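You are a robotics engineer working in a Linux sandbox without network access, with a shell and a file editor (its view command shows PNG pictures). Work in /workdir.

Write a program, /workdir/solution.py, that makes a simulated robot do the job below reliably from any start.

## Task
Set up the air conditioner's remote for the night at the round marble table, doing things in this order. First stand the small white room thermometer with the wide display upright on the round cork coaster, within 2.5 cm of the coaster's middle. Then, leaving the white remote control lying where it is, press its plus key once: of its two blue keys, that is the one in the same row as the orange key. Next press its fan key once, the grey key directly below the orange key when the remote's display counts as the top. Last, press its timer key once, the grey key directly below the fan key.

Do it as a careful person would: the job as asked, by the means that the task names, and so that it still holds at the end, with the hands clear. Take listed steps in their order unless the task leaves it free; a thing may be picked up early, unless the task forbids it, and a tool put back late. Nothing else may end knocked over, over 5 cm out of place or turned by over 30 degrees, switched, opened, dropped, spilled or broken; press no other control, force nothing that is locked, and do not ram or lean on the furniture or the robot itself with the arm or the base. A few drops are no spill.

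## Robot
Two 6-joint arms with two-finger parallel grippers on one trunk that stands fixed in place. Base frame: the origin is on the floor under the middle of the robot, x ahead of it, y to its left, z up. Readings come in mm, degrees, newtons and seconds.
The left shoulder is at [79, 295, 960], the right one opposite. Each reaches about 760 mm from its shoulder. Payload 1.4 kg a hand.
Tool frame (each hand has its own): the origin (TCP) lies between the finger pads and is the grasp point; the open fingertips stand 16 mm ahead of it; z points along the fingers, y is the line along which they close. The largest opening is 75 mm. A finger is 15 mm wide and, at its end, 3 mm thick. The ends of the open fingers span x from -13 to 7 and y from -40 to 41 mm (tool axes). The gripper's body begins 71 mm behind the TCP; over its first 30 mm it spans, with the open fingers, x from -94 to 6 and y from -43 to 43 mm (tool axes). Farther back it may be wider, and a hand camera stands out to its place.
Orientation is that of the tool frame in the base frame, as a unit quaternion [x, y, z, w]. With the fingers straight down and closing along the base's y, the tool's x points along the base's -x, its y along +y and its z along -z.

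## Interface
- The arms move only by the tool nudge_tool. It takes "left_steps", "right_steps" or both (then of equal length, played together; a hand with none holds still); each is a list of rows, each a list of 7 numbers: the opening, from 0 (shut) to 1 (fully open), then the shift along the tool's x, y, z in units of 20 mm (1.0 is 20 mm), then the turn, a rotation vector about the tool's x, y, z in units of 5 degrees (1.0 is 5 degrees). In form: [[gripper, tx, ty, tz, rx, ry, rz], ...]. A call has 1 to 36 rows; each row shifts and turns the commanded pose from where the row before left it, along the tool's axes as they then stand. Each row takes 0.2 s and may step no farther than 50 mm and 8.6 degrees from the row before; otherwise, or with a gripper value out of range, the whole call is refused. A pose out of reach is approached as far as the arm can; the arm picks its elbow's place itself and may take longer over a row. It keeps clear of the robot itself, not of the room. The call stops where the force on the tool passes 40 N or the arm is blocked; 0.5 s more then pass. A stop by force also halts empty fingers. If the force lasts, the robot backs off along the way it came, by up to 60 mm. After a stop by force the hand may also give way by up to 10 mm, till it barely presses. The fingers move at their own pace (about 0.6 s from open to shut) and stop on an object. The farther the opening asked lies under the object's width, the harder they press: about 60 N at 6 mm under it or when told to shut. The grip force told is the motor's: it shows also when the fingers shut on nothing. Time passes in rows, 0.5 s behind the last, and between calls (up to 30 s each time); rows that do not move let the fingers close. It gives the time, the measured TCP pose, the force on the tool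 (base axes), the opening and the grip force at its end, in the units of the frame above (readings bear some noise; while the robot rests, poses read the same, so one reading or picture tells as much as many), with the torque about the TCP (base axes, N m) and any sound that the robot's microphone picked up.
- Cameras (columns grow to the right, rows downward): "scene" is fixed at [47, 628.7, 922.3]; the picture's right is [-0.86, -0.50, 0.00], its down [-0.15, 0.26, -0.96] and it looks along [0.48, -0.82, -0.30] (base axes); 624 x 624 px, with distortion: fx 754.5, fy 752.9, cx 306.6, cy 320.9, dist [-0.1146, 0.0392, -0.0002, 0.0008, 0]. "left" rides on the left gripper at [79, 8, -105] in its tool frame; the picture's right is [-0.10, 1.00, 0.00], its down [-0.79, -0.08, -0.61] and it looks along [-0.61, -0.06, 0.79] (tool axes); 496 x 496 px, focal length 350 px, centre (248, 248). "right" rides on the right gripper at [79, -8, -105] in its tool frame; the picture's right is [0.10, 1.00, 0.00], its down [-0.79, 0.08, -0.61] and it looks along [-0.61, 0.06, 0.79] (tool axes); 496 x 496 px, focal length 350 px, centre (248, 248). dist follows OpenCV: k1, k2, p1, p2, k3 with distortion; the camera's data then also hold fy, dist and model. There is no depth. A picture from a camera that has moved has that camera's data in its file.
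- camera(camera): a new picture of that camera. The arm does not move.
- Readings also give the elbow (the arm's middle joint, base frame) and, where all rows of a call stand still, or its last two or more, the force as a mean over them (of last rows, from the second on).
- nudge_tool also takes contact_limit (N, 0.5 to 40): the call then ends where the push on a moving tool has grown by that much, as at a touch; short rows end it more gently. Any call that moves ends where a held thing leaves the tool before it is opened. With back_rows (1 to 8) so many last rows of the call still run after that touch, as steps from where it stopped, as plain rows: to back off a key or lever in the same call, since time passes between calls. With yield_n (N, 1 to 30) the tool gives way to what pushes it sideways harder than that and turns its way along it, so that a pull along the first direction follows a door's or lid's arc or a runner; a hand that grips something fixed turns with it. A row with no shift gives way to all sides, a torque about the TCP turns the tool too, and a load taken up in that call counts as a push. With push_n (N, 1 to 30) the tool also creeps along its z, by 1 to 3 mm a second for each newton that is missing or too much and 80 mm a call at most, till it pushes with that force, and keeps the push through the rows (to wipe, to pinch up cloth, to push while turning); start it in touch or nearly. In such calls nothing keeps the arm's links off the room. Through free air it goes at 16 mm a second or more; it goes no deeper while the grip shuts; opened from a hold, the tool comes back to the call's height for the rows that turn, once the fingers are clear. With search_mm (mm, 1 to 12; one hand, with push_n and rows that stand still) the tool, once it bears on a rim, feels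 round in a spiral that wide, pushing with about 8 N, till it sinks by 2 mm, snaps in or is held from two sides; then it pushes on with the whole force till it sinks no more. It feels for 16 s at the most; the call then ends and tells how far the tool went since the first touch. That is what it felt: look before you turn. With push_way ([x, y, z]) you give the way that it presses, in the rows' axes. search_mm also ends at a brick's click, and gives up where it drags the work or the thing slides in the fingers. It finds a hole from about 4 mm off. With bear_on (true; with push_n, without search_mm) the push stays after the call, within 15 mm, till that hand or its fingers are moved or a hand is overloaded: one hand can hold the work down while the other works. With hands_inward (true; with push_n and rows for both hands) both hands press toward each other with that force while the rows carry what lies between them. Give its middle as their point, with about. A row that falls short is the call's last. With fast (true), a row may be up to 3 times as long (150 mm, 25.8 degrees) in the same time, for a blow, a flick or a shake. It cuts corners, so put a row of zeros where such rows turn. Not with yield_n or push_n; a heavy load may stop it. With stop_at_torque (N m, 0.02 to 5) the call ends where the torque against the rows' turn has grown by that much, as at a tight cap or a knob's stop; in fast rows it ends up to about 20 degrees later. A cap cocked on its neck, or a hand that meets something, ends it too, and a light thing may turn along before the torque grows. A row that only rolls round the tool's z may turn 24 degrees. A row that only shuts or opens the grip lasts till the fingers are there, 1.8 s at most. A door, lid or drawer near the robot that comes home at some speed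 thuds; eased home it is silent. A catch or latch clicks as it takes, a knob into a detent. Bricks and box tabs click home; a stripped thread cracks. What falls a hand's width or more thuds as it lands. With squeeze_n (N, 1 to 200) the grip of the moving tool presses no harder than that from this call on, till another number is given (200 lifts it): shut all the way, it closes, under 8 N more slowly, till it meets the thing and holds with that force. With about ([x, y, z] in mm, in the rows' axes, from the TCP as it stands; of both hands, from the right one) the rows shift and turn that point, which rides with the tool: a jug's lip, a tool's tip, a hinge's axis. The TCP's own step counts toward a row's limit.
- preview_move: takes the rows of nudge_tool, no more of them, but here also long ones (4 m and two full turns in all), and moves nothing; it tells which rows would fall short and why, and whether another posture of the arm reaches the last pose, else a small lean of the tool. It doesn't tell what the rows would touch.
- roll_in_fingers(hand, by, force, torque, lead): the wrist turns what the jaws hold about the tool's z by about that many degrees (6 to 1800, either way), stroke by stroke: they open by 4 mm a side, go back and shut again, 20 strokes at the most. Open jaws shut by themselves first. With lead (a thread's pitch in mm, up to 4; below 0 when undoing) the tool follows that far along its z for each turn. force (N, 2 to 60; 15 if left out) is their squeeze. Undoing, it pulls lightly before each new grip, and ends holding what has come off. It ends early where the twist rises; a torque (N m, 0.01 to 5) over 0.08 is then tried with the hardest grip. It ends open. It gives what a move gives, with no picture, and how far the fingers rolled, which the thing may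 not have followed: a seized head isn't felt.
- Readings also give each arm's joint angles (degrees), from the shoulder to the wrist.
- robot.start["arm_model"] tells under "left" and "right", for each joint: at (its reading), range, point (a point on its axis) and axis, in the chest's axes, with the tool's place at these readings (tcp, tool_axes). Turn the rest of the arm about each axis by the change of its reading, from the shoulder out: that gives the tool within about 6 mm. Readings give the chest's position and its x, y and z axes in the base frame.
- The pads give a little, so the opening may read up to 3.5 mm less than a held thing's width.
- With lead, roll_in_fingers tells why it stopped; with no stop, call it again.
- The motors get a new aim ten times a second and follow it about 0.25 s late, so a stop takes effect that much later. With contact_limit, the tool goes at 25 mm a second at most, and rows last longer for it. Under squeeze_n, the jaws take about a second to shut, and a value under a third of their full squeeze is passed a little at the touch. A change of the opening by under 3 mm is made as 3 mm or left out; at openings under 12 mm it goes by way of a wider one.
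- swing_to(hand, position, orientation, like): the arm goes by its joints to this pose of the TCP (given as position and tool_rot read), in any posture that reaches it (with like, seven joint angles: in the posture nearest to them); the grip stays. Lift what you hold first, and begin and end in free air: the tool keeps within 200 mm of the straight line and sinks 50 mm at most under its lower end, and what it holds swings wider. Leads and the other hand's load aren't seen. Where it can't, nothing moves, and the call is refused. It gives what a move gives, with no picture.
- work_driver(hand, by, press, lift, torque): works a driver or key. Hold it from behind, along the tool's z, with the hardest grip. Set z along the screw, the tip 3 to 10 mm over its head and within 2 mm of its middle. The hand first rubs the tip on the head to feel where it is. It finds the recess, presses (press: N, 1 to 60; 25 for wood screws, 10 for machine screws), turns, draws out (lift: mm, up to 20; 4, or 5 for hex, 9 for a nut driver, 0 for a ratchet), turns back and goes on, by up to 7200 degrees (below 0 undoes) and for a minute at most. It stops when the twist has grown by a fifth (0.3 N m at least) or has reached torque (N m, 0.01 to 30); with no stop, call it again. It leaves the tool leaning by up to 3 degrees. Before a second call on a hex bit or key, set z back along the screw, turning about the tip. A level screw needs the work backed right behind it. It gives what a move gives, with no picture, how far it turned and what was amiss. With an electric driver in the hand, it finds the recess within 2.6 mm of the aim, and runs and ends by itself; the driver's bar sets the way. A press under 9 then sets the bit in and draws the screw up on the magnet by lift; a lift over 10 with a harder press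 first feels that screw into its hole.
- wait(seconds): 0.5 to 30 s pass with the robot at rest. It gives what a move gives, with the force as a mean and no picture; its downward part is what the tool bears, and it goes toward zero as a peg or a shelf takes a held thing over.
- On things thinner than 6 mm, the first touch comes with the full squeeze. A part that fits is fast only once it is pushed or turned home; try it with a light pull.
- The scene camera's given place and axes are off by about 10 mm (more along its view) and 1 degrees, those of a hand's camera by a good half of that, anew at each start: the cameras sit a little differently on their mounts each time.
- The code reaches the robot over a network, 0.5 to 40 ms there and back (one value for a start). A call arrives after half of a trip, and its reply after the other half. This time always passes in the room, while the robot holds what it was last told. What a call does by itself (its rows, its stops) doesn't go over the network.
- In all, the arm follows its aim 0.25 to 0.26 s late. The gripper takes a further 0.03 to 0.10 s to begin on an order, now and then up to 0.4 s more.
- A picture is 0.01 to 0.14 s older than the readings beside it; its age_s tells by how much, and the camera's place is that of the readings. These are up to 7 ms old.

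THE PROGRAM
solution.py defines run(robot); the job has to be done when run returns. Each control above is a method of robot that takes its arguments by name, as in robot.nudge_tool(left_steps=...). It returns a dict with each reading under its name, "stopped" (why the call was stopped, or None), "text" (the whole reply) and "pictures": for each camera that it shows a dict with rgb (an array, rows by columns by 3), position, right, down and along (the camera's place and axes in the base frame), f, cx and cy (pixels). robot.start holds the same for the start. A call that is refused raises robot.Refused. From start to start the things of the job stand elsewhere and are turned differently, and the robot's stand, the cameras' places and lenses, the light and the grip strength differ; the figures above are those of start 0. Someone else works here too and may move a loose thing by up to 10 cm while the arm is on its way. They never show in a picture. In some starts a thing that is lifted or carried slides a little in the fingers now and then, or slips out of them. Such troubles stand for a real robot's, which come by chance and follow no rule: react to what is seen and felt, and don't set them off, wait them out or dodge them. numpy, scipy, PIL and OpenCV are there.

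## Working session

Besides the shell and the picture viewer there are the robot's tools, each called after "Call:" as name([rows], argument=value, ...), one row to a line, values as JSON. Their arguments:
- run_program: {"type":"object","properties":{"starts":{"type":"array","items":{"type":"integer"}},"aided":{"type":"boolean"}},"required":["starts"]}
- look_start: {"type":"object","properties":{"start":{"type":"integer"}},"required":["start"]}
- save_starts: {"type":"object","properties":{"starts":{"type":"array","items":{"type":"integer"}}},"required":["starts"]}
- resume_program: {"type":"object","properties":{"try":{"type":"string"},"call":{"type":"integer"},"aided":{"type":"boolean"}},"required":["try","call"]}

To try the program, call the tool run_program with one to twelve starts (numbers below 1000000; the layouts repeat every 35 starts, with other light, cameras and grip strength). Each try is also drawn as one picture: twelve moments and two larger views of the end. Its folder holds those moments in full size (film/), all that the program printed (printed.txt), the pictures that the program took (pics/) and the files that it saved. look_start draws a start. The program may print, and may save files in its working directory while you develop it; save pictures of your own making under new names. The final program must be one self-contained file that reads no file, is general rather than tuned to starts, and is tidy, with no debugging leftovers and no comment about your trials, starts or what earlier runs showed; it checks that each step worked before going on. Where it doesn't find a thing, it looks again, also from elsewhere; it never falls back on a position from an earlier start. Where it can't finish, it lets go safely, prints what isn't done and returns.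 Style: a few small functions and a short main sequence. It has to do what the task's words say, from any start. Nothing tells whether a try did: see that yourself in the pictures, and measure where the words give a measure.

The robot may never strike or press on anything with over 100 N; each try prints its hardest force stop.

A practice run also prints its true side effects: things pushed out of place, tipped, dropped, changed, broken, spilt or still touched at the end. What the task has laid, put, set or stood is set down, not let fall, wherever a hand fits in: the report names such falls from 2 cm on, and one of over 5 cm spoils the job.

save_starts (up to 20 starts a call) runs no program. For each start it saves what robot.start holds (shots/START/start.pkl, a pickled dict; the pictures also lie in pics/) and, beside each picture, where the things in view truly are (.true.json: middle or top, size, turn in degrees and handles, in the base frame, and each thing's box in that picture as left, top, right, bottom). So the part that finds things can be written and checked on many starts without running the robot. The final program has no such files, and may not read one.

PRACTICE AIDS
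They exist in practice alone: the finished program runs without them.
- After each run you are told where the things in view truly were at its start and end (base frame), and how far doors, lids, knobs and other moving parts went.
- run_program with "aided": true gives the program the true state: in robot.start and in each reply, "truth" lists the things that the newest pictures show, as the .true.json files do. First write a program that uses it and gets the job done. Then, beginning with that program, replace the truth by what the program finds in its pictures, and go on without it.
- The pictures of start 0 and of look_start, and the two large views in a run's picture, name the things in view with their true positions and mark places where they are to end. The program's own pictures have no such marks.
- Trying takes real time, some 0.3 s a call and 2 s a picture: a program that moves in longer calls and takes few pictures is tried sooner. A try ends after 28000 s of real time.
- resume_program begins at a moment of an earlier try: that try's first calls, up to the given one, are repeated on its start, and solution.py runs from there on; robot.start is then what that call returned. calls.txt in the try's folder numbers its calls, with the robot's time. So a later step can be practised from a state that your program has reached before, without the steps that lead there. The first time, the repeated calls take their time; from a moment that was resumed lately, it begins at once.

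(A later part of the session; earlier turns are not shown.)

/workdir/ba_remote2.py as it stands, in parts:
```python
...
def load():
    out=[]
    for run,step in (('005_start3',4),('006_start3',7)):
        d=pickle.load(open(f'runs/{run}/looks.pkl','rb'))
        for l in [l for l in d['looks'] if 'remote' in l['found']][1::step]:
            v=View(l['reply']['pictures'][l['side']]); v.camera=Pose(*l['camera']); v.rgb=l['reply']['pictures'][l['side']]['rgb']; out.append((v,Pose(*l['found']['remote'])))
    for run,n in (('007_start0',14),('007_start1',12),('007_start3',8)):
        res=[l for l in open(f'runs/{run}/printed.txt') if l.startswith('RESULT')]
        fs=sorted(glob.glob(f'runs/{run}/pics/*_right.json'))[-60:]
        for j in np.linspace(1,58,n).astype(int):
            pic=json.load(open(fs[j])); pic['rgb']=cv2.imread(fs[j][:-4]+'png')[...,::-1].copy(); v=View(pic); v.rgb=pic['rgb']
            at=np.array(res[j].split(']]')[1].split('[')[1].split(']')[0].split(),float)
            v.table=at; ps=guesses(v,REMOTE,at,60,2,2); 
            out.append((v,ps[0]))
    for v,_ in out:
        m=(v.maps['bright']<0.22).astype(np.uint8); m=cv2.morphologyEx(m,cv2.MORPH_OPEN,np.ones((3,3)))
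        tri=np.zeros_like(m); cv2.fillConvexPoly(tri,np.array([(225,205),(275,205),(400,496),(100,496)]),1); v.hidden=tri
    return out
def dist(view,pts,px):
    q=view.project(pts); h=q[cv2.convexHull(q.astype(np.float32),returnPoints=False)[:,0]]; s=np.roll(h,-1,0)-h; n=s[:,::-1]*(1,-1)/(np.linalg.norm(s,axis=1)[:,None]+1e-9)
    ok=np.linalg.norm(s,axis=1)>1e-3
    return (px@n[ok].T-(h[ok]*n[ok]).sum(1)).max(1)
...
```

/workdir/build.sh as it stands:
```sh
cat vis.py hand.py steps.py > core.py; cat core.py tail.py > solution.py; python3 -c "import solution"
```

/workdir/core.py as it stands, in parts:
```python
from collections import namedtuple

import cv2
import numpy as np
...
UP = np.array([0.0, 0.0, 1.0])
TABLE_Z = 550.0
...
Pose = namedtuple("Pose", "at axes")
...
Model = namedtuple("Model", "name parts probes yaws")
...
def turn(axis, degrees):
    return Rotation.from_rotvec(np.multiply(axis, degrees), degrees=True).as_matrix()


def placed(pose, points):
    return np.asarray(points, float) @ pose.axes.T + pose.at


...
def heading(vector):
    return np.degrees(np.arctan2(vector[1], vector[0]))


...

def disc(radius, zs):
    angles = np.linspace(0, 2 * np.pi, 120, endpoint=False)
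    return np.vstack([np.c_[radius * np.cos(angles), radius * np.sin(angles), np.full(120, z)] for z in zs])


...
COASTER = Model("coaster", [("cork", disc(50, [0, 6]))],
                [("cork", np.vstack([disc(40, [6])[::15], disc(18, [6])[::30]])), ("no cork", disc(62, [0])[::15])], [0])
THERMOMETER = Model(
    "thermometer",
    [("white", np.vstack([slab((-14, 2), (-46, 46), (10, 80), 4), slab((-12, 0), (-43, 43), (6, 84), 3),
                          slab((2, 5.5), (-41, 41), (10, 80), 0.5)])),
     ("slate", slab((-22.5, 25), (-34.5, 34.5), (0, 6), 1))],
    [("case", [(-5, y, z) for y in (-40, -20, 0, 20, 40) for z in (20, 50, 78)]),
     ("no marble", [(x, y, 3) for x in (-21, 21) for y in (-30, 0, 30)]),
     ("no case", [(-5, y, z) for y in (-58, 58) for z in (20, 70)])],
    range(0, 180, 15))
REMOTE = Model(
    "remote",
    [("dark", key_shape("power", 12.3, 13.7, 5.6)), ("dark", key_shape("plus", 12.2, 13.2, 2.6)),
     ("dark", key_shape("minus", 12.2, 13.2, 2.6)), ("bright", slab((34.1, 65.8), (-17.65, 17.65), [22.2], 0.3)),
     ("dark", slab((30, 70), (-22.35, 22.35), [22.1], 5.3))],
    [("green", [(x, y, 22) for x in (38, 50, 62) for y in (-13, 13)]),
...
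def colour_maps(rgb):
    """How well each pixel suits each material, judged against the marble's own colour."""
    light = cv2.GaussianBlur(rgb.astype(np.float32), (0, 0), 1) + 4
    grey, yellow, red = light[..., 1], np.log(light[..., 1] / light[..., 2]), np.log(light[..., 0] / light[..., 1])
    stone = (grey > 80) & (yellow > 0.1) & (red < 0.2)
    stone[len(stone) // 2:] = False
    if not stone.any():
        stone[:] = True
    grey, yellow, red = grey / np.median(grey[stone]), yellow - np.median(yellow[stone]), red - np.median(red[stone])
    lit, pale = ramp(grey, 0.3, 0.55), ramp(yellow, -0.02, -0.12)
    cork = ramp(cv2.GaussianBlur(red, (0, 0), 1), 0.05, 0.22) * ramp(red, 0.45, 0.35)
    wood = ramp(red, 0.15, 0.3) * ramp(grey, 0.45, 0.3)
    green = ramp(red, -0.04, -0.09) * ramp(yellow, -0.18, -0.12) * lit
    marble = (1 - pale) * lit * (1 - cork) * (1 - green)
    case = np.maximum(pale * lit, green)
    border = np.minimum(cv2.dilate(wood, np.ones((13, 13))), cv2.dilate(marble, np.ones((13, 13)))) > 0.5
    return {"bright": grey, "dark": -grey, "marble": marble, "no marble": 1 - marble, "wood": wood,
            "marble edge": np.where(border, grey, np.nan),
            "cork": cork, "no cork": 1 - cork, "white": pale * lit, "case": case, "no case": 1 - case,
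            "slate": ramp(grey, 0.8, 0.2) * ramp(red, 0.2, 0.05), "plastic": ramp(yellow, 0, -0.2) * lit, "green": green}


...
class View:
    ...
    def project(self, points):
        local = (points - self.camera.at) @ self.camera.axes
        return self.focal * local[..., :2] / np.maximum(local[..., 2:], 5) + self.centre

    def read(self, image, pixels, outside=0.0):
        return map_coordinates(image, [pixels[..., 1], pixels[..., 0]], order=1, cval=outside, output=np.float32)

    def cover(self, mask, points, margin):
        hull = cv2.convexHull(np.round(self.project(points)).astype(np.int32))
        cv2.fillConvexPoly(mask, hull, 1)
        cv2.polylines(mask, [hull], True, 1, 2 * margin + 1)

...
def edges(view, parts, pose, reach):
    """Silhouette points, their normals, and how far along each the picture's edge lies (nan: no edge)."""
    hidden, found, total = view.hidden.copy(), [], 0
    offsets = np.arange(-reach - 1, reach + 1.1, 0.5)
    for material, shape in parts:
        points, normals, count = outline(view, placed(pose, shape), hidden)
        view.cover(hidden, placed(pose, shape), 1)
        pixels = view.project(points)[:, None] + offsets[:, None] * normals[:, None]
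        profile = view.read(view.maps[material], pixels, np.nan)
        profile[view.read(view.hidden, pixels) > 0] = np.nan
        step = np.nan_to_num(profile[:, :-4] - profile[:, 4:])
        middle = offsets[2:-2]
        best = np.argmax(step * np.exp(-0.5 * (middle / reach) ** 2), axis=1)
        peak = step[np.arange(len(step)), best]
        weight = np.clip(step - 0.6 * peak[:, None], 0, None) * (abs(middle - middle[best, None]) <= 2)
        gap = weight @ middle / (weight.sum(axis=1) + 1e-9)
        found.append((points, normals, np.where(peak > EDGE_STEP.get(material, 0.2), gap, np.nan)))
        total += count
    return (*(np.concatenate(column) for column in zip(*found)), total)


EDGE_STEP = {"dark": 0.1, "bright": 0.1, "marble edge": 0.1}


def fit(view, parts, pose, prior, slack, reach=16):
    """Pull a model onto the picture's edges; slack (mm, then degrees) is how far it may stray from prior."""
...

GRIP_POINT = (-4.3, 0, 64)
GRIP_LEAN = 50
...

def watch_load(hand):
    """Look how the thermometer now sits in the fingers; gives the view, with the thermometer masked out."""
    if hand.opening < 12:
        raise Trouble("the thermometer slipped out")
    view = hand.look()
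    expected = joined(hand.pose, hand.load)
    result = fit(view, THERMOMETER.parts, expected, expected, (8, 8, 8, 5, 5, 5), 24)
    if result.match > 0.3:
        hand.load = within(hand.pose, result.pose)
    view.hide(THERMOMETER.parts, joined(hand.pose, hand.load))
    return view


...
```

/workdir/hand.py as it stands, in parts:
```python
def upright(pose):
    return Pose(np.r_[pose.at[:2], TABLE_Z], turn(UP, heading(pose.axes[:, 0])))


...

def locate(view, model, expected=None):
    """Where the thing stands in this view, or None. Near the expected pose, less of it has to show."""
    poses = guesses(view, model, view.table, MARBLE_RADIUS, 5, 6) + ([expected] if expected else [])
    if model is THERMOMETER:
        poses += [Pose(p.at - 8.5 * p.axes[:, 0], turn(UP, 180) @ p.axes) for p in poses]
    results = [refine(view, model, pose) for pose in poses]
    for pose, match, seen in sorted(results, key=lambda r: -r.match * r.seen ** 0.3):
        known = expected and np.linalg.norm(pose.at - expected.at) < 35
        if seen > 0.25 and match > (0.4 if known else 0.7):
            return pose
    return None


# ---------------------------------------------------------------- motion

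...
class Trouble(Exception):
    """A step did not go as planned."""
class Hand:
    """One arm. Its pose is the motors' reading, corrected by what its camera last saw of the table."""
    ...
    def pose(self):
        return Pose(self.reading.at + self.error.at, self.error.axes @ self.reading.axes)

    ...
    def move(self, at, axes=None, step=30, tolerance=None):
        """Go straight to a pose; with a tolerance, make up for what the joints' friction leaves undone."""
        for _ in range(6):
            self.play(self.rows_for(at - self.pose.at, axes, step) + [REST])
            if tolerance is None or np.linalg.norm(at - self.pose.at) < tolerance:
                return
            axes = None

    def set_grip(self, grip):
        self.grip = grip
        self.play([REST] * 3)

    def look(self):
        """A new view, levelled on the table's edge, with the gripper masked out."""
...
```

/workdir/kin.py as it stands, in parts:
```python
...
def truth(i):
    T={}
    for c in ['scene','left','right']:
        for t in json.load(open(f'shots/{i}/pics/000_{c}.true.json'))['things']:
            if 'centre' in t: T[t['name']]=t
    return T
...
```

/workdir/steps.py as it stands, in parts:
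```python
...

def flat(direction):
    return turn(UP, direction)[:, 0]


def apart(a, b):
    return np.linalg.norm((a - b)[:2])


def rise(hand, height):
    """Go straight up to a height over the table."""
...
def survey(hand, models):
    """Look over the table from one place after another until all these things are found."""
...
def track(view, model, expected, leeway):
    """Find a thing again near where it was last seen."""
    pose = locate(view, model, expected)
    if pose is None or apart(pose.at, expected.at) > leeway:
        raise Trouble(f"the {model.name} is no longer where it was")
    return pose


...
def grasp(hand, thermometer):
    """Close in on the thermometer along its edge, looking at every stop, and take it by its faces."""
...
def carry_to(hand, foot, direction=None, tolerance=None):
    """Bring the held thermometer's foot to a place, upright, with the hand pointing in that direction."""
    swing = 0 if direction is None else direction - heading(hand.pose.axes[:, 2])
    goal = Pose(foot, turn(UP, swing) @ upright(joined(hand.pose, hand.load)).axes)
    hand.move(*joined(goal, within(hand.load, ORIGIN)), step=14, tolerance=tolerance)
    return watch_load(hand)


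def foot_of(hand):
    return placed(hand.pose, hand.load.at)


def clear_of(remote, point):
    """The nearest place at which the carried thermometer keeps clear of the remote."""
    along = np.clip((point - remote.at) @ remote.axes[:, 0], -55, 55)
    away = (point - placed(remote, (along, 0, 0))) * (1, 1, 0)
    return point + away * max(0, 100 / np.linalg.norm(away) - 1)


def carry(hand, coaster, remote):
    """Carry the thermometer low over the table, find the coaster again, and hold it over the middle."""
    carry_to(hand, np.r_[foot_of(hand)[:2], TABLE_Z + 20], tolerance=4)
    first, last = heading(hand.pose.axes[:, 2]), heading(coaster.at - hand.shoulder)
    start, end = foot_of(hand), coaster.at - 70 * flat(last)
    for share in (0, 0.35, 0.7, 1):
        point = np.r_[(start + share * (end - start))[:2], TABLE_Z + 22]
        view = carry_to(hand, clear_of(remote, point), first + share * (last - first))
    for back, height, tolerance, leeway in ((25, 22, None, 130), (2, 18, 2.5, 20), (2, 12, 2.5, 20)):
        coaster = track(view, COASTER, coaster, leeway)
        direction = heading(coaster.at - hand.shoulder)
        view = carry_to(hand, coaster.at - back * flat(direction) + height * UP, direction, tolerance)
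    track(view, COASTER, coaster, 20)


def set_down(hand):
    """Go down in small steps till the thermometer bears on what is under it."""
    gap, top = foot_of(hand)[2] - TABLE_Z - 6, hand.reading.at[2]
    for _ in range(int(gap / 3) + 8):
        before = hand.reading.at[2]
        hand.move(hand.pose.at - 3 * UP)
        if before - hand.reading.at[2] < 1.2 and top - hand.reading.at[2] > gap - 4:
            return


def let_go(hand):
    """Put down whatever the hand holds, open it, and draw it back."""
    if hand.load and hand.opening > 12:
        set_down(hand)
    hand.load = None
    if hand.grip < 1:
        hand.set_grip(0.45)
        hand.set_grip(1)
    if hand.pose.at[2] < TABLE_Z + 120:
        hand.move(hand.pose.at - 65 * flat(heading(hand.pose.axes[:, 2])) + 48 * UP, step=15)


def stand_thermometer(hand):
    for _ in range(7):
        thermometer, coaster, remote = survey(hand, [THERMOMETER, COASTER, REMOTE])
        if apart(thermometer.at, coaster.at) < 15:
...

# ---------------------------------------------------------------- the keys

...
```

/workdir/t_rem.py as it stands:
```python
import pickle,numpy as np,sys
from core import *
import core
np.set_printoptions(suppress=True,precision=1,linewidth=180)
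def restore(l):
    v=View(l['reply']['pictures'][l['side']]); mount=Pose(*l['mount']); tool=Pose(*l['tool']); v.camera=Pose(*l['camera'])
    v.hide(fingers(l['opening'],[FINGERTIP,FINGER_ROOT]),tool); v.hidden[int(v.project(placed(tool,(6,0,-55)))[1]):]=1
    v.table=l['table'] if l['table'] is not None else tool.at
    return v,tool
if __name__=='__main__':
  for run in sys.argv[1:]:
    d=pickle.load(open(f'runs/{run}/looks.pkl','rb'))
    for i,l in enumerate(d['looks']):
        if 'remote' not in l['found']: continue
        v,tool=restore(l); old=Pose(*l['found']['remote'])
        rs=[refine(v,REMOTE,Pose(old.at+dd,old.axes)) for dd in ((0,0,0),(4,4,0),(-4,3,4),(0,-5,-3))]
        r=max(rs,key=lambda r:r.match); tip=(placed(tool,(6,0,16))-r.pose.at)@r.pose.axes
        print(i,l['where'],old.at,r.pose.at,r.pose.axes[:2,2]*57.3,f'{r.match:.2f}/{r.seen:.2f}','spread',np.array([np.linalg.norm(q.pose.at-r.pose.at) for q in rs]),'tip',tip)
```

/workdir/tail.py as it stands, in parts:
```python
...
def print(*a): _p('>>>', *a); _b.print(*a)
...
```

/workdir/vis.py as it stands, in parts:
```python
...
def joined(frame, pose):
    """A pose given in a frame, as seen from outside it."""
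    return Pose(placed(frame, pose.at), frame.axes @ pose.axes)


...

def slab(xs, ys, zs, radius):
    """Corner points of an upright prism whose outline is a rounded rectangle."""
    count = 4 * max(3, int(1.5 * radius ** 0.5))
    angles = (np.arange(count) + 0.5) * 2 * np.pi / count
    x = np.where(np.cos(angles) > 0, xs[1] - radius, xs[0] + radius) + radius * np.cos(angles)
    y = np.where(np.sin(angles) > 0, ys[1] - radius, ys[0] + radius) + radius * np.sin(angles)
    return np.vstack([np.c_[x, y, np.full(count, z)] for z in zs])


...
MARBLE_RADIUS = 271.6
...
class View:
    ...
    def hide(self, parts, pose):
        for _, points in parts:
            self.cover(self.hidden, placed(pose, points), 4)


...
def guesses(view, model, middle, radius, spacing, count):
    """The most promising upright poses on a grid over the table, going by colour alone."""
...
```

View /workdir/pics/m.png

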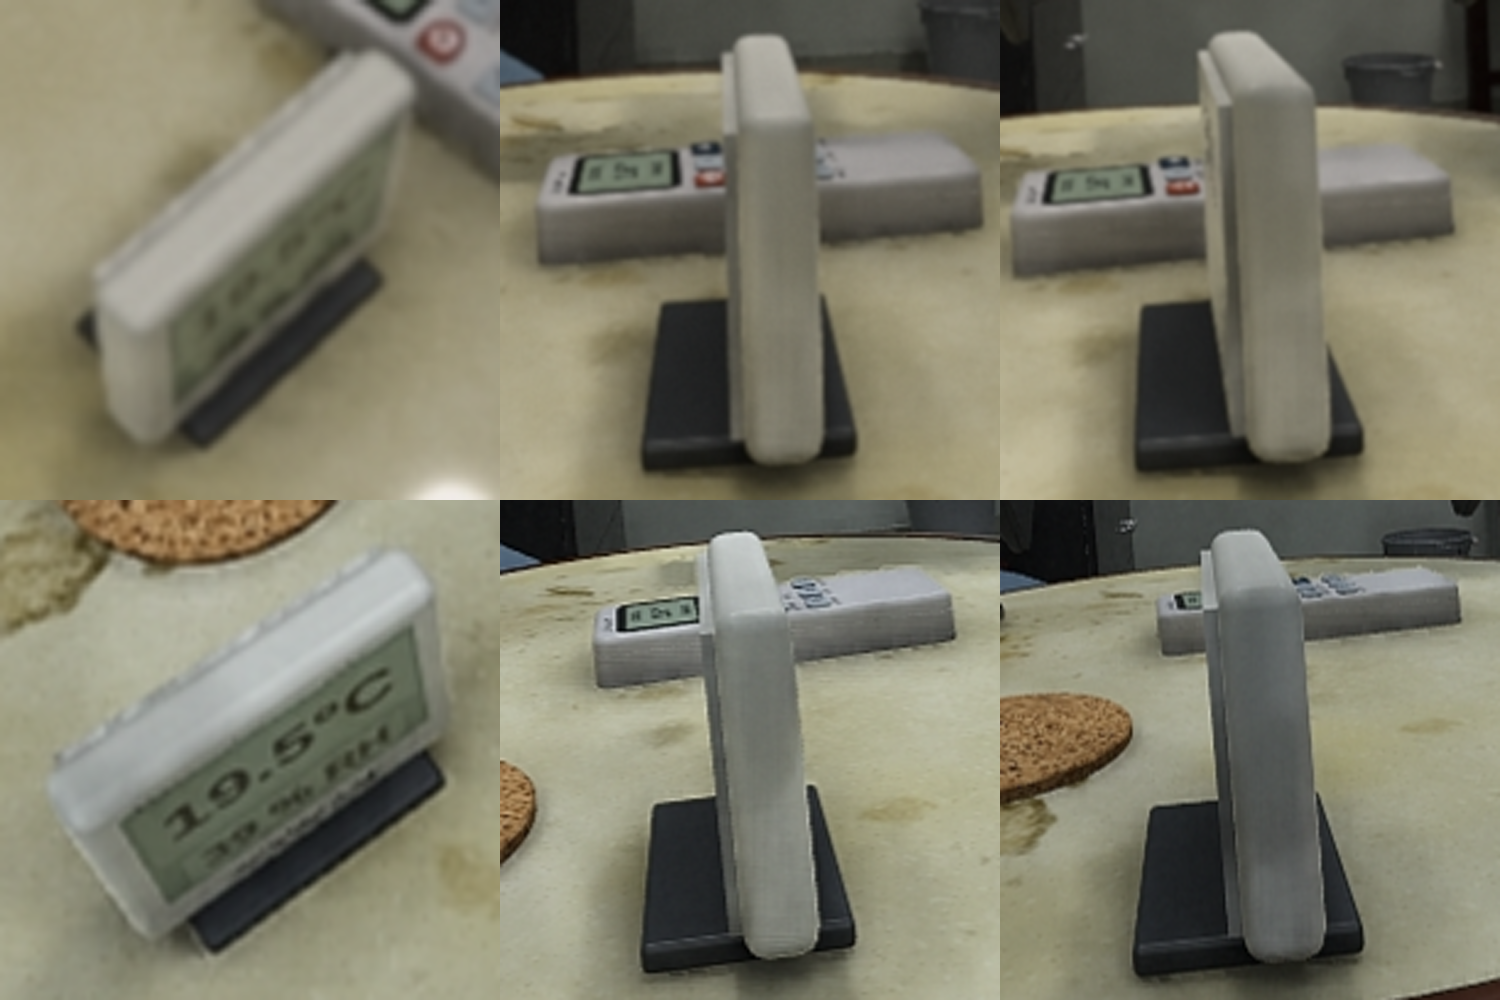

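```bash
cd /workdir && cp vis.py vis_old.py && python3 - <<'E'
s=open('vis.py').read()
s=s.replace('''def disc(radius, zs):''','''def block(xs, ys, zs, radius):
    """Surface points of a box with rounded edges."""
    ways = np.array([way for way in product(range(3), repeat=3) if 2 in way]) + 0.01
    ways /= np.linalg.norm(ways, axis=1)[:, None]
    corners = zip(product(xs, ys, zs), product((-1, 1), repeat=3))
    return np.vstack([corner + radius * (ways - 1) * signs for corner, signs in corners])


def disc(radius, zs):''')
s=s.replace("from collections import namedtuple\n","from collections import namedtuple\nfrom itertools import product\n")
s=s.replace('''        profile = view.read(view.maps[material], pixels, np.nan)
        profile[view.read(view.hidden, pixels) > 0] = np.nan
        step = np.nan_to_num(profile[:, :-4] - profile[:, 4:])
''','''        profiles = np.array([view.read(view.maps[cue], pixels, np.nan) for cue in cues.split("/")])
        profiles[:, view.read(view.hidden, pixels) > 0] = np.nan
        step = np.nan_to_num(profiles[..., :-4] - profiles[..., 4:]).max(axis=0)
''').replace("for material, shape in parts:","for cues, shape in parts:").replace("EDGE_STEP.get(material, 0.2)","0.2")
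s=s.replace('''EDGE_STEP = {"dark": 0.1, "bright": 0.1, "marble edge": 0.1}


''','')
s=s.replace('"bright": grey, "dark": -grey,','"bright": 2 * grey, "dark": -2 * grey,').replace("np.where(border, grey, np.nan)","np.where(border, 2 * grey, np.nan)")
open('vis.py','w').write(s)
E
sh build.sh; cat > ba_th.py <<'E'
import sys,pickle,numpy as np,cv2
from core import *
from t_rem import restore
from ba_remote2 import dist
from scipy.optimize import least_squares
from scipy.sparse import lil_matrix
P0=dict(x0=-14,x1=2,hy=46,z0=6,z1=84,r=5,x2=5.5,py=41,pz0=10,pz1=80,bx0=-23,bx1=25,by=34.5,bz=6,br=1.5,bz0=0)
W=np.array([.05 if k in('hy','z1','bx1') else 3 for k in P0]); names=list(P0)
def parts(v):
    p=dict(zip(names,v))
    return [('white/bright/dark',block((p['x0'],p['x1']),(-p['hy'],p['hy']),(p['z0'],p['z1']),p['r'])),
            ('white/bright/dark',block((p['x1']-2,p['x2']),(-p['py'],p['py']),(p['pz0'],p['pz1']),.3)),
            ('slate',block((p['bx0'],p['bx1']),(-p['by'],p['by']),(p['bz0'],p['bz']),p['br']))]
data=[]
for run,step in (('011_start1',2),('011_start2',1),('011_start3',1)):
    d=pickle.load(open(f'runs/{run}/looks.pkl','rb'))
    L=[l for l in d['looks'] if 'thermometer' in l['found']]
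    if run.endswith('1'): L=L[:6]
    for j,l in enumerate(L):
        if l['where']=='watch_load' and j%4: continue
        data.append((restore(l)[0],Pose(*l['found']['thermometer']),run,l['where']))
print(len(data))
v=np.array(list(P0.values()),float); v0=v.copy(); poses=[d[1] for d in data]
for it in range(4):
    pr=parts(v); obs=[]; ms=[]
    for k,(view,*_) in enumerate(data):
        r=fit(view,pr,poses[k],poses[k],(10,10,10,3,3,5),10 if it==0 else 4); ms.append(r.match)
        poses[k]=r.pose; o=[]; keep=view.hidden.copy()
        for part in pr:
            pts,n,g,_=edges(view,[part],poses[k],4); ok=np.isfinite(g); o.append((view.project(pts)+n*g[:,None])[ok]); view.cover(view.hidden,placed(poses[k],part[1]),1)
        view.hidden=keep; obs.append(o)
    def res(x):
        pr=parts(x[:len(v)]); out=[(x[:len(v)]-v0)/W]
        for k,(view,*_) in enumerate(data):
            c=x[len(v)+6*k:][:6]; p=Pose(poses[k].at+c[:3],Rotation.from_rotvec(c[3:]/100).as_matrix()@poses[k].axes)
            out+=[dist(view,placed(p,s),o) for (m,s),o in zip(pr,obs[k]) if len(o)]
        return np.concatenate(out)
    x=np.r_[v,np.zeros(6*len(data))]; n=[sum(len(o) for o in ob) for ob in obs]; J=lil_matrix((len(v)+sum(n),len(x)),dtype=int); J[:,:len(v)]=1; a=len(v)
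    for k,c in enumerate(n): J[a:a+c,len(v)+6*k:len(v)+6*k+6]=1; a+=c
    r=least_squares(res,x,jac_sparsity=J,loss='soft_l1',f_scale=.4,max_nfev=15,x_scale='jac')
    v=r.x[:len(v)]; print({k:round(float(a),1) for k,a in zip(names,v)},np.median(abs(r.fun)).round(2),np.mean(ms).round(2))
    for k in range(len(data)):
        c=r.x[len(v)+6*k:][:6]; poses[k]=Pose(poses[k].at+c[:3],Rotation.from_rotvec(c[3:]/100).as_matrix()@poses[k].axes)
for k,d in enumerate(data): print(d[2][-1],d[3][:6],poses[k].at.round(1),(poses[k].axes[:2,2]*57.3).round(1),d[1].at.round(1),round(ms[k],2))
E
time python3 ba_th.py
```

```text
36
{'x0': -14.9, 'x1': 1.9, 'hy': 45.9, 'z0': 6.2, 'z1': 83.7, 'r': 5.0, 'x2': 4.9, 'py': 41.3, 'pz0': 11.1, 'pz1': 79.5, 'bx0': -23.6, 'bx1': 25.1, 'by': 34.6, 'bz': 7.2, 'br': 1.9, 'bz0': 0.3} 0.35 0.75
{'x0': -16.5, 'x1': 1.1, 'hy': 46.0, 'z0': 4.2, 'z1': 84.0, 'r': 5.4, 'x2': 4.0, 'py': 40.9, 'pz0': 9.3, 'pz1': 79.5, 'bx0': -25.1, 'bx1': 25.0, 'by': 35.1, 'bz': 5.9, 'br': 1.8, 'bz0': -1.2} 0.32 0.8
{'x0': -17.0, 'x1': 0.8, 'hy': 46.0, 'z0': 3.1, 'z1': 84.0, 'r': 5.4, 'x2': 3.8, 'py': 40.9, 'pz0': 8.2, 'pz1': 79.2, 'bx0': -25.7, 'bx1': 25.0, 'by': 35.3, 'bz': 5.0, 'br': 1.8, 'bz0': -2.2} 0.33 0.8
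{'x0': -17.2, 'x1': 0.7, 'hy': 46.0, 'z0': 2.7, 'z1': 84.0, 'r': 5.4, 'x2': 3.7, 'py': 40.5, 'pz0': 7.6, 'pz1': 79.3, 'bx0': -25.9, 'bx1': 25.0, 'by': 35.4, 'bz': 4.7, 'br': 1.8, 'bz0': -2.5} 0.32 0.8
1 survey [404.8 -10.3 538.6] [ 2.2 -1. ] [398.7  -7.4 548.8] 0.89
1 grasp [410.6 -10.9 543.5] [-1.6 -0.4] [409.2   1.9 549.1] 0.85
1 grasp [408.6 -13.2 544.2] [-1.8 -0.2] [407.9  -2.2 548.4] 0.67
1 survey [404.9 -10.2 538.5] [ 2.2 -0.6] [399.   -7.  548.5] 0.91
1 grasp [411.  -10.9 543.7] [-1.7 -0.4] [409.1   1.7 549.2] 0.74
1 grasp [408.1 -13.5 544.4] [-1.7 -0.3] [407.4  -2.2 548.7] 0.73
2 survey [472.4 124.6 546.2] [ 0.9 -0.2] [468.2 124.4 546.7] 0.95
2 grasp [467.1 121.7 541.7] [ 1.9 -1.2] [465.5 133.9 546.9] 0.83
2 survey [498.8 192.2 546.5] [0.2 0. ] [494.5 191.2 547.1] 0.92
2 grasp [496.7 186.9 548.5] [ 0.6 -0.4] [494.9 199.2 553.5] 0.9
2 grasp [496.  184.4 548.7] [ 0.4 -0.4] [494.6 195.4 552.6] 0.8
2 grasp [497.1 186.2 549.4] [ 0.  -0.1] [495.5 195.2 552. ] 0.76
2 grasp [496.9 184.7 549.8] [ 0.1 -0.1] [495.8 191.6 551.4] 0.67
2 grasp [497.6 186.1 550.1] [ 0.1 -0.2] [496.1 192.6 551.5] 0.69
2 watch_ [494.1 186.1 567.1] [1.3 0.3] [492.6 193.5 568.7] 0.75
2 watch_ [530.8 106.7 578. ] [-1.9  0.7] [523.4 108.1 579.3] 0.93
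2 survey [629.2  64.5 536.9] [-0.1  0.5] [619.1  68.7 549.1] 0.89
2 grasp [621.3  57.1 554.2] [0.5 1.5] [609.5  60.8 559.2] 0.81
2 grasp [619.7  56.6 554.8] [0.1 1.5] [608.6  60.4 559.1] 0.91
2 grasp [618.4  56.9 555.3] [-0.1  1.3] [610.2  59.6 557.8] 0.88
2 grasp [617.8  57.4 556. ] [0.1 1.3] [610.8  59.1 557.4] 0.8
2 grasp [617.5  57.7 556. ] [0.1 1.3] [610.7  59.3 557.4] 0.75
2 watch_ [584.7  75.6 567.9] [-1.4  0.6] [577.5  77.2 569.2] 0.95
2 watch_ [592.6  69.6 565.6] [-1.1  0.4] [585.6  70.9 567. ] 0.95
2 survey [599.1  73.6 537.6] [-1.2  3.7] [589.1  73.5 552.2] 0.9
3 survey [345.7  58.8 541.6] [-0.7  1.3] [343.5  65.  553.1] 0.75
3 grasp [345.4  53.1 542.1] [0.7 0.2] [343.7  65.3 548.2] 0.89
3 survey [283.5  66.7 544.6] [-0.1  0.5] [283.2  68.  547.7] 0.93
3 grasp [284.2  57.  540.2] [1.  0.5] [281.6  67.9 544.6] 0.75
3 grasp [282.6  56.3 537.6] [0.6 0.7] [280.6  67.  541.9] 0.8
3 grasp [282.6  57.4 537.4] [0.1 0.7] [281.   65.6 540. ] 0.73
3 grasp [282.9  58.3 537.3] [0.  0.7] [281.4  64.5 538.9] 0.58
3 grasp [282.8  58.2 537.6] [0.1 0.7] [281.3  64.3 539.2] 0.59
3 watch_ [282.5  60.1 568.6] [ 0.8 -0. ] [280.7  66.9 570.3] 0.7
3 watch_ [606.4 118.1 573.6] [-0.1  0.6] [600.1 118.6 575. ] 0.72
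3 survey [689.4  92.9 537.6] [ 2.2 -0.7] [677.8  96.2 550.4] 0.71
real	0m21.872s
user	0m21.462s
sys	0m0.564s
```

```bash
cd /workdir && sed -i "s/W=np.array(\[.05 if k in('hy','z1','bx1')/W=np.array([.01 if k in('bz0','z1','bx1')/; s/P0=dict(x0=-14,x1=2,hy=46,z0=6,z1=84,r=5,x2=5.5,py=41,pz0=10,pz1=80,bx0=-23,bx1=25,by=34.5,bz=6,br=1.5,bz0=0)/P0=dict(x0=-16.3,x1=1.2,hy=45.5,z0=5,z1=84,r=5,x2=4,py=40,pz0=10,pz1=79.5,bx0=-25,bx1=25,by=34.5,bz=7,br=1.8,bz0=0)/; s/loss='soft_l1'/loss='soft_l1'/; s/out=\[(x\[:len(v)\]-v0)\/W\]/out=[(x[:len(v)]-v0)\/W**2*3]/" ba_th.py && python3 ba_th.py | cut -c1-250 | awk 'NR<6 || NR%2==0'
```

```text
36
{'x0': -16.0, 'x1': 1.4, 'hy': 44.5, 'z0': 4.9, 'z1': 84.0, 'r': 5.3, 'x2': 4.3, 'py': 39.5, 'pz0': 10.0, 'pz1': 79.1, 'bx0': -24.4, 'bx1': 25.0, 'by': 34.4, 'bz': 7.0, 'br': 1.7, 'bz0': 0.0} 0.34 0.8
{'x0': -16.0, 'x1': 1.4, 'hy': 44.5, 'z0': 4.9, 'z1': 84.0, 'r': 5.3, 'x2': 4.4, 'py': 39.5, 'pz0': 10.0, 'pz1': 79.2, 'bx0': -24.4, 'bx1': 25.0, 'by': 34.4, 'bz': 7.0, 'br': 1.8, 'bz0': -0.0} 0.33 0.8
{'x0': -16.0, 'x1': 1.4, 'hy': 44.5, 'z0': 5.0, 'z1': 84.0, 'r': 5.3, 'x2': 4.4, 'py': 39.4, 'pz0': 9.9, 'pz1': 79.2, 'bx0': -24.4, 'bx1': 25.0, 'by': 34.4, 'bz': 7.0, 'br': 1.8, 'bz0': -0.0} 0.33 0.8
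{'x0': -16.0, 'x1': 1.4, 'hy': 44.5, 'z0': 5.0, 'z1': 84.0, 'r': 5.3, 'x2': 4.4, 'py': 39.4, 'pz0': 9.9, 'pz1': 79.2, 'bx0': -24.4, 'bx1': 25.0, 'by': 34.4, 'bz': 7.0, 'br': 1.8, 'bz0': -0.0} 0.33 0.8
1 survey [400.   -5.8 549.8] [ 2.1 -0.8] [398.7  -7.4 548.8] 0.89
1 grasp [408.4  -7.  545.1] [-1.8 -0.2] [407.9  -2.2 548.4] 0.67
1 grasp [410.4  -3.7 545.5] [-1.7 -0.4] [409.1   1.7 549.2] 0.74
2 survey [466.3 125.7 556.8] [ 0.7 -0.2] [468.2 124.4 546.7] 0.95
2 survey [492.  191.3 557. ] [ 0.  -0.2] [494.5 191.2 547.1] 0.92
2 grasp [495.4 190.8 549.7] [ 0.4 -0.3] [494.6 195.4 552.6] 0.79
2 grasp [496.3 189.2 549.5] [ 0.1 -0.1] [495.8 191.6 551.4] 0.67
2 watch_ [493.4 190.6 566.7] [1.3 0.3] [492.6 193.5 568.7] 0.75
2 survey [621.4  68.7 545.8] [-0.3  0.5] [619.1  68.7 549.1] 0.88
2 grasp [613.8  58.7 555.7] [0.1 1.5] [608.6  60.4 559.1] 0.91
2 grasp [613.5  58.6 555.6] [0.1 1.3] [610.8  59.1 557.4] 0.81
2 watch_ [580.4  76.8 567.4] [-1.4  0.6] [577.5  77.2 569.2] 0.95
2 survey [591.9  74.2 547.2] [-1.2  3.7] [589.1  73.5 552.2] 0.89
3 grasp [344.6  60.3 544.4] [0.7 0.2] [343.7  65.3 548.2] 0.89
3 grasp [283.3  64.  542.1] [1.  0.6] [281.6  67.9 544.6] 0.75
3 grasp [281.9  62.3 537.5] [0.1 0.7] [281.   65.6 540. ] 0.73
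3 grasp [282.1  62.3 537.3] [0.1 0.7] [281.3  64.3 539.2] 0.59
3 watch_ [602.3 118.9 573.3] [-0.2  0.5] [600.1 118.6 575. ] 0.72
```

```bash
cd /workdir && python3 - <<'E'
s=open('vis.py').read()
a=s.index('THERMOMETER = Model('); b=s.index('REMOTE = Model(')
s=s[:a]+'''THERMOMETER = Model(
    "thermometer",
    [("white/bright/dark", block((-16, 1.4), (-44.5, 44.5), (5, 84), 5.3)),
     ("white/bright/dark", block((0, 4.4), (-39.4, 39.4), (10, 79.2), 0.3)),
     ("slate", block((-24.4, 25), (-34.4, 34.4), (0, 7), 1.8))],
    [("case", [(-6, y, z) for y in (-38, -20, 0, 20, 38) for z in (20, 50, 78)]),
     ("no marble", [(x, y, 3) for x in (-21, 21) for y in (-30, 0, 30)]),
     ("no case", [(-6, y, z) for y in (-58, 58) for z in (20, 70)])],
    range(0, 180, 15))
'''+s[b:]
open('vis.py','w').write(s)
s=open('hand.py').read()
s=s.replace('''    return Pose(np.r_[pose.at[:2], TABLE_Z], turn(UP, heading(pose.axes[:, 0])))''','''    return Pose(pose.at, turn(UP, heading(pose.axes[:, 0])))''')
s=s.replace("p.at - 8.5 * p.axes[:, 0]","p.at - 12 * p.axes[:, 0]")
open('hand.py','w').write(s)
E
sed -i 's/GRIP_POINT = (-4.3, 0, 64)/GRIP_POINT = (-5.8, 0, 64)/' steps.py; sh build.sh
cat > t_gate.py <<'E'
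from core import *
import core,pickle,time,sys
from kin import truth
from t_rem import restore
np.set_printoptions(suppress=True,linewidth=200,precision=2)
class Fake:
    def __init__(s,st): s.start=st
    def camera(s,camera): return s.start
F=[];of=core.fit
def ff(*a,**k):
    r=of(*a,**k); F.append(r); return r
core.fit=ff
def cols(v,m,p):
    out=[]
    for mat,pr in m.probes:
        px=v.project(placed(p,pr)); ok=v.read(v.hidden,px,1)==0
        out.append(v.read(v.maps[mat],px)[ok].mean() if ok.any() else np.nan)
    return np.array(out)
def views():
    for i in range(25):
        s=pickle.load(open(f'shots/{i}/start.pkl','rb')); T=truth(i)
        for c in ('left','right'):
            h=Hand(Fake(s),c); v=h.look()
            if h.table is not None: yield f'{i}{c[0]}',v,{n:np.array(T[n]['centre'][:2])-T['round marble table']['centre'][:2]+h.table[:2] for n in ('room thermometer','coaster','white remote control')}
if __name__=='__main__':
    R=[]
    for name,v,T in views():
        for n,m in (('room thermometer',THERMOMETER),('coaster',COASTER),('white remote control',REMOTE)):
            F.clear(); locate(v,m)
            for r in F: R.append((name,m.name,np.linalg.norm(r.pose.at[:2]-T[n]),heading(r.pose.axes[:,0]),r.match,r.seen,cols(v,m,r.pose)))
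    pickle.dump(R,open('gate.pkl','wb'))
E
time python3 t_gate.py; cat > t_gate2.py <<'E'
import pickle,numpy as np
np.set_printoptions(suppress=True,linewidth=200,precision=2)
R=pickle.load(open('gate.pkl','rb'))
for m in ('thermometer','coaster','remote'):
    good={};bad={}
    for n,mm,d,y,ma,se,c in R:
        if mm!=m or se<.25: continue
        ok=d<14 and (m=='coaster' or abs(y)<12)
        D=good if ok else bad
        if not ok and d<25: continue
        if n not in D or ma>D[n][0]: D[n]=(ma,se,c,d,y)
    print(m,len(good)); 
    for n,v in sorted(good.items(),key=lambda t:t[1][0])[:8]: print('  good',n,f'{v[0]:.2f} {v[1]:.2f}',v[2],f'{v[3]:.0f}')
    print('  good colours min',np.nanmin([v[2] for v in good.values()],0),'med',np.nanmedian([v[2] for v in good.values()],0))
    for n,v in sorted(bad.items(),key=lambda t:-t[1][0])[:8]: print('  bad',n,f'{v[0]:.2f} {v[1]:.2f}',v[2],f'{v[3]:.0f} {v[4]:.0f}')
E
python3 t_gate2.py
```

```text
thermometer 24
  good 17l 0.59 0.46 [1.  1.  0.5] 10
  good 12l 0.65 0.66 [0.97 1.   0.33] 10
  good 16l 0.74 0.62 [0.75 1.   0.92] 10
  good 7l 0.75 0.63 [0.72 1.   0.83] 9
  good 9l 0.75 0.31 [nan  1. nan] 6
  good 8l 0.77 0.58 [0.75 1.   0.96] 2
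  good 15l 0.77 0.62 [0.98 1.   0.67] 10
  good 1l 0.78 0.59 [0.75 0.96 0.95] 0
  good colours min [0.72 0.81 0.33] med [0.83 1.   0.95]
  bad 10r 0.68 0.51 [1.   0.54 0.  ] 155 97
  bad 23l 0.66 0.47 [0.87 0.51 0.79] 156 -86
  bad 8r 0.66 0.52 [0.91 0.5  0.62] 168 -91
  bad 14r 0.64 0.54 [0.93 0.5  0.5 ] 140 -89
  bad 12r 0.64 0.57 [0.9  0.5  0.08] 134 -83
  bad 7r 0.64 0.46 [0.94 0.99 0.05] 121 90
  bad 17l 0.63 0.49 [0.95 0.5  0.51] 157 -81
  bad 16r 0.63 0.38 [0.8 1.  0.7] 365 -180
coaster 46
  good 3r 0.60 0.26 [1. 1.] 6
  good 13r 0.83 0.28 [1. 1.] 1
  good 16l 0.83 0.28 [1. 1.] 5
  good 23r 0.95 0.49 [1. 1.] 9
  good 22l 0.96 1.00 [1. 1.] 4
  good 22r 0.97 0.36 [1. 1.] 10
  good 23l 0.99 1.00 [1.   0.96] 7
  good 21l 0.99 0.85 [1.   0.98] 5
  good colours min [0.99 0.9 ] med [1. 1.]
  bad 10r 0.26 0.77 [0.27 0.75] 51 2
  bad 22r 0.26 0.68 [0.4  0.97] 35 -3
  bad 16r 0.26 0.41 [0. 1.] 364 -3
  bad 19r 0.24 0.97 [0.01 0.98] 179 -1
  bad 0r 0.22 0.48 [0. 1.] 367 2
  bad 7l 0.21 1.00 [0.   0.81] 177 1
  bad 5l 0.21 1.00 [0.48 0.71] 32 -2
  bad 20l 0.20 1.00 [0.01 0.74] 121 2
remote 45
  good 22l 0.96 0.98 [1.  0.8 1. ] 2
  good 6l 0.97 0.99 [1.   0.98 1.  ] 3
  good 22r 0.97 1.00 [0.83 0.87  nan] 4
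  good 24r 0.97 0.67 [1.   0.44 0.99] 1
  good 19l 0.98 0.51 [0.89  nan  nan] 7
  good 14l 0.98 0.86 [1.   0.73 0.94] 2
  good 0l 0.98 0.57 [ 1. nan nan] 4
  good 4l 0.98 0.67 [1.   0.61 0.95] 3
  good colours min [0.8  0.44 0.89] med [1.   0.79 1.  ]
  bad 4l 0.95 0.43 [ 1. nan nan] 99 -179
  bad 13r 0.88 0.48 [0.98 0.   0.1 ] 72 -85
  bad 3r 0.86 0.55 [ 1. nan  0.] 100 -174
  bad 21l 0.82 0.39 [ 1. nan nan] 72 94
  bad 17l 0.77 0.71 [ 1.  0. nan] 101 -174
  bad 0l 0.76 0.40 [0.99 0.    nan] 79 90
  bad 24r 0.75 0.45 [ 1. nan  0.] 101 -176
  bad 13l 0.69 0.47 [ 1. nan nan] 111 -177
real	1m34.824s
user	1m34.355s
sys	0m0.564s
```

```bash
cd /workdir && python3 - <<'E'
s=open('hand.py').read()
a=s.index('def locate('); b=s.index('# ---------------------------------------------------------------- motion')
s=s[:a]+'''def colouring(view, model, pose):
    """How far the picture has the model's colours at this pose, from 0 to 1."""
    scores = []
    for material, probes in model.probes:
        pixels = view.project(placed(pose, probes))
        pixels = pixels[view.read(view.hidden, pixels, outside=1) == 0]
        scores.append(view.read(view.maps[material], pixels).sum() / max(len(pixels), 1))
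    return np.mean(scores)


def locate(view, model, expected=None):
    """Where the thing stands in this view, or None. Near the expected pose, its outline alone will do."""
    poses = guesses(view, model, view.table, MARBLE_RADIUS, 5, 6) + ([expected] if expected else [])
    if model is THERMOMETER:
        poses += [Pose(p.at - 12 * p.axes[:, 0], turn(UP, 180) @ p.axes) for p in poses]
    best, best_score = None, 0
    for pose, match, seen in (refine(view, model, pose) for pose in poses):
        known = expected and apart(pose.at, expected.at) < 35
        score = match if known else match * colouring(view, model, pose)
        if seen > 0.2 and score > (0.45 if known else 0.6) and score * seen ** 0.3 > best_score:
            best, best_score = pose, score * seen ** 0.3
    return best


'''+s[b:]
open('hand.py','w').write(s)

s=open('vis.py').read()
s=s.replace('''def slab(''','''def flat(direction):
    return turn(UP, direction)[:, 0]


def apart(a, b):
    return np.linalg.norm((a - b)[:2])


def slab(''')
open('vis.py','w').write(s)

s=open('steps.py').read()
s=s.replace('''def flat(direction):
    return turn(UP, direction)[:, 0]


def apart(a, b):
    return np.linalg.norm((a - b)[:2])


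''','')
a=s.index('def carry(hand'); b=s.index('# ---------------------------------------------------------------- the keys')
s=s[:a]+'''def carry(hand, coaster, remote):
    """Carry the thermometer low over the table, find the coaster again, and hold it just over the middle."""
    start = foot_of(hand) + 20 * UP
    carry_to(hand, start, tolerance=4)
    first, last = heading(hand.pose.axes[:, 2]), heading(coaster.at - hand.shoulder)
    end = np.r_[coaster.at[:2], TABLE_Z + 23] - 75 * flat(last)
    for share in (0, 0.35, 0.7, 1):
        view = carry_to(hand, clear_of(remote, start + share * (end - start)), first + share * (last - first))
    for back, height, tolerance, leeway in ((25, 23, None, 130), (4, 19, 2.5, 20), (4, 12, 2.5, 20)):
        coaster = track(view, COASTER, coaster, leeway)
        direction = heading(coaster.at - hand.shoulder)
        view = carry_to(hand, coaster.at - back * flat(direction) + height * UP, direction, tolerance)
    return track(view, COASTER, coaster, 20)


def set_down(hand):
    """Go down in small steps till the hand lags behind them, as the thermometer bears on something."""
    top = hand.reading.at[2]
    for step in range(1, 20):
        hand.move(hand.pose.at - 3 * UP)
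        if 3 * step - (top - hand.reading.at[2]) > 6 and foot_of(hand)[2] < TABLE_Z + 18:
            return


def let_go(hand):
    """Put down whatever the hand holds, open it, and draw it back."""
    if hand.load and hand.opening > 12:
        set_down(hand)
    hand.load = None
    if hand.grip < 1:
        hand.set_grip(0.45)
        hand.set_grip(1)
    if hand.pose.at[2] < TABLE_Z + 110:
        hand.move(hand.pose.at - 65 * flat(heading(hand.pose.axes[:, 2])) + 60 * UP, step=15)


def stands_on(view, thermometer, coaster):
    thermometer = track(view, THERMOMETER, thermometer, 30)
    view.hide(THERMOMETER.parts, thermometer)
    return apart(thermometer.at, track(view, COASTER, coaster, 30).at) < 16


def stand_thermometer(hand):
    for _ in range(7):
        remote, thermometer, coaster = survey(hand, [REMOTE, THERMOMETER, COASTER])
        if apart(thermometer.at, coaster.at) < 12:
            return
        try:
            grasp(hand, thermometer)
            coaster = carry(hand, coaster, remote)
            thermometer = joined(hand.pose, hand.load)
            let_go(hand)
            if stands_on(hand.look(), thermometer, coaster):
                return
        except Trouble as trouble:
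            print(f"Starting over: {trouble}.")
            let_go(hand)
    raise Trouble("the thermometer did not stay on the coaster")


'''+s[b:]
open('steps.py','w').write(s)
E
sh build.sh
```

```text
(no output)
```

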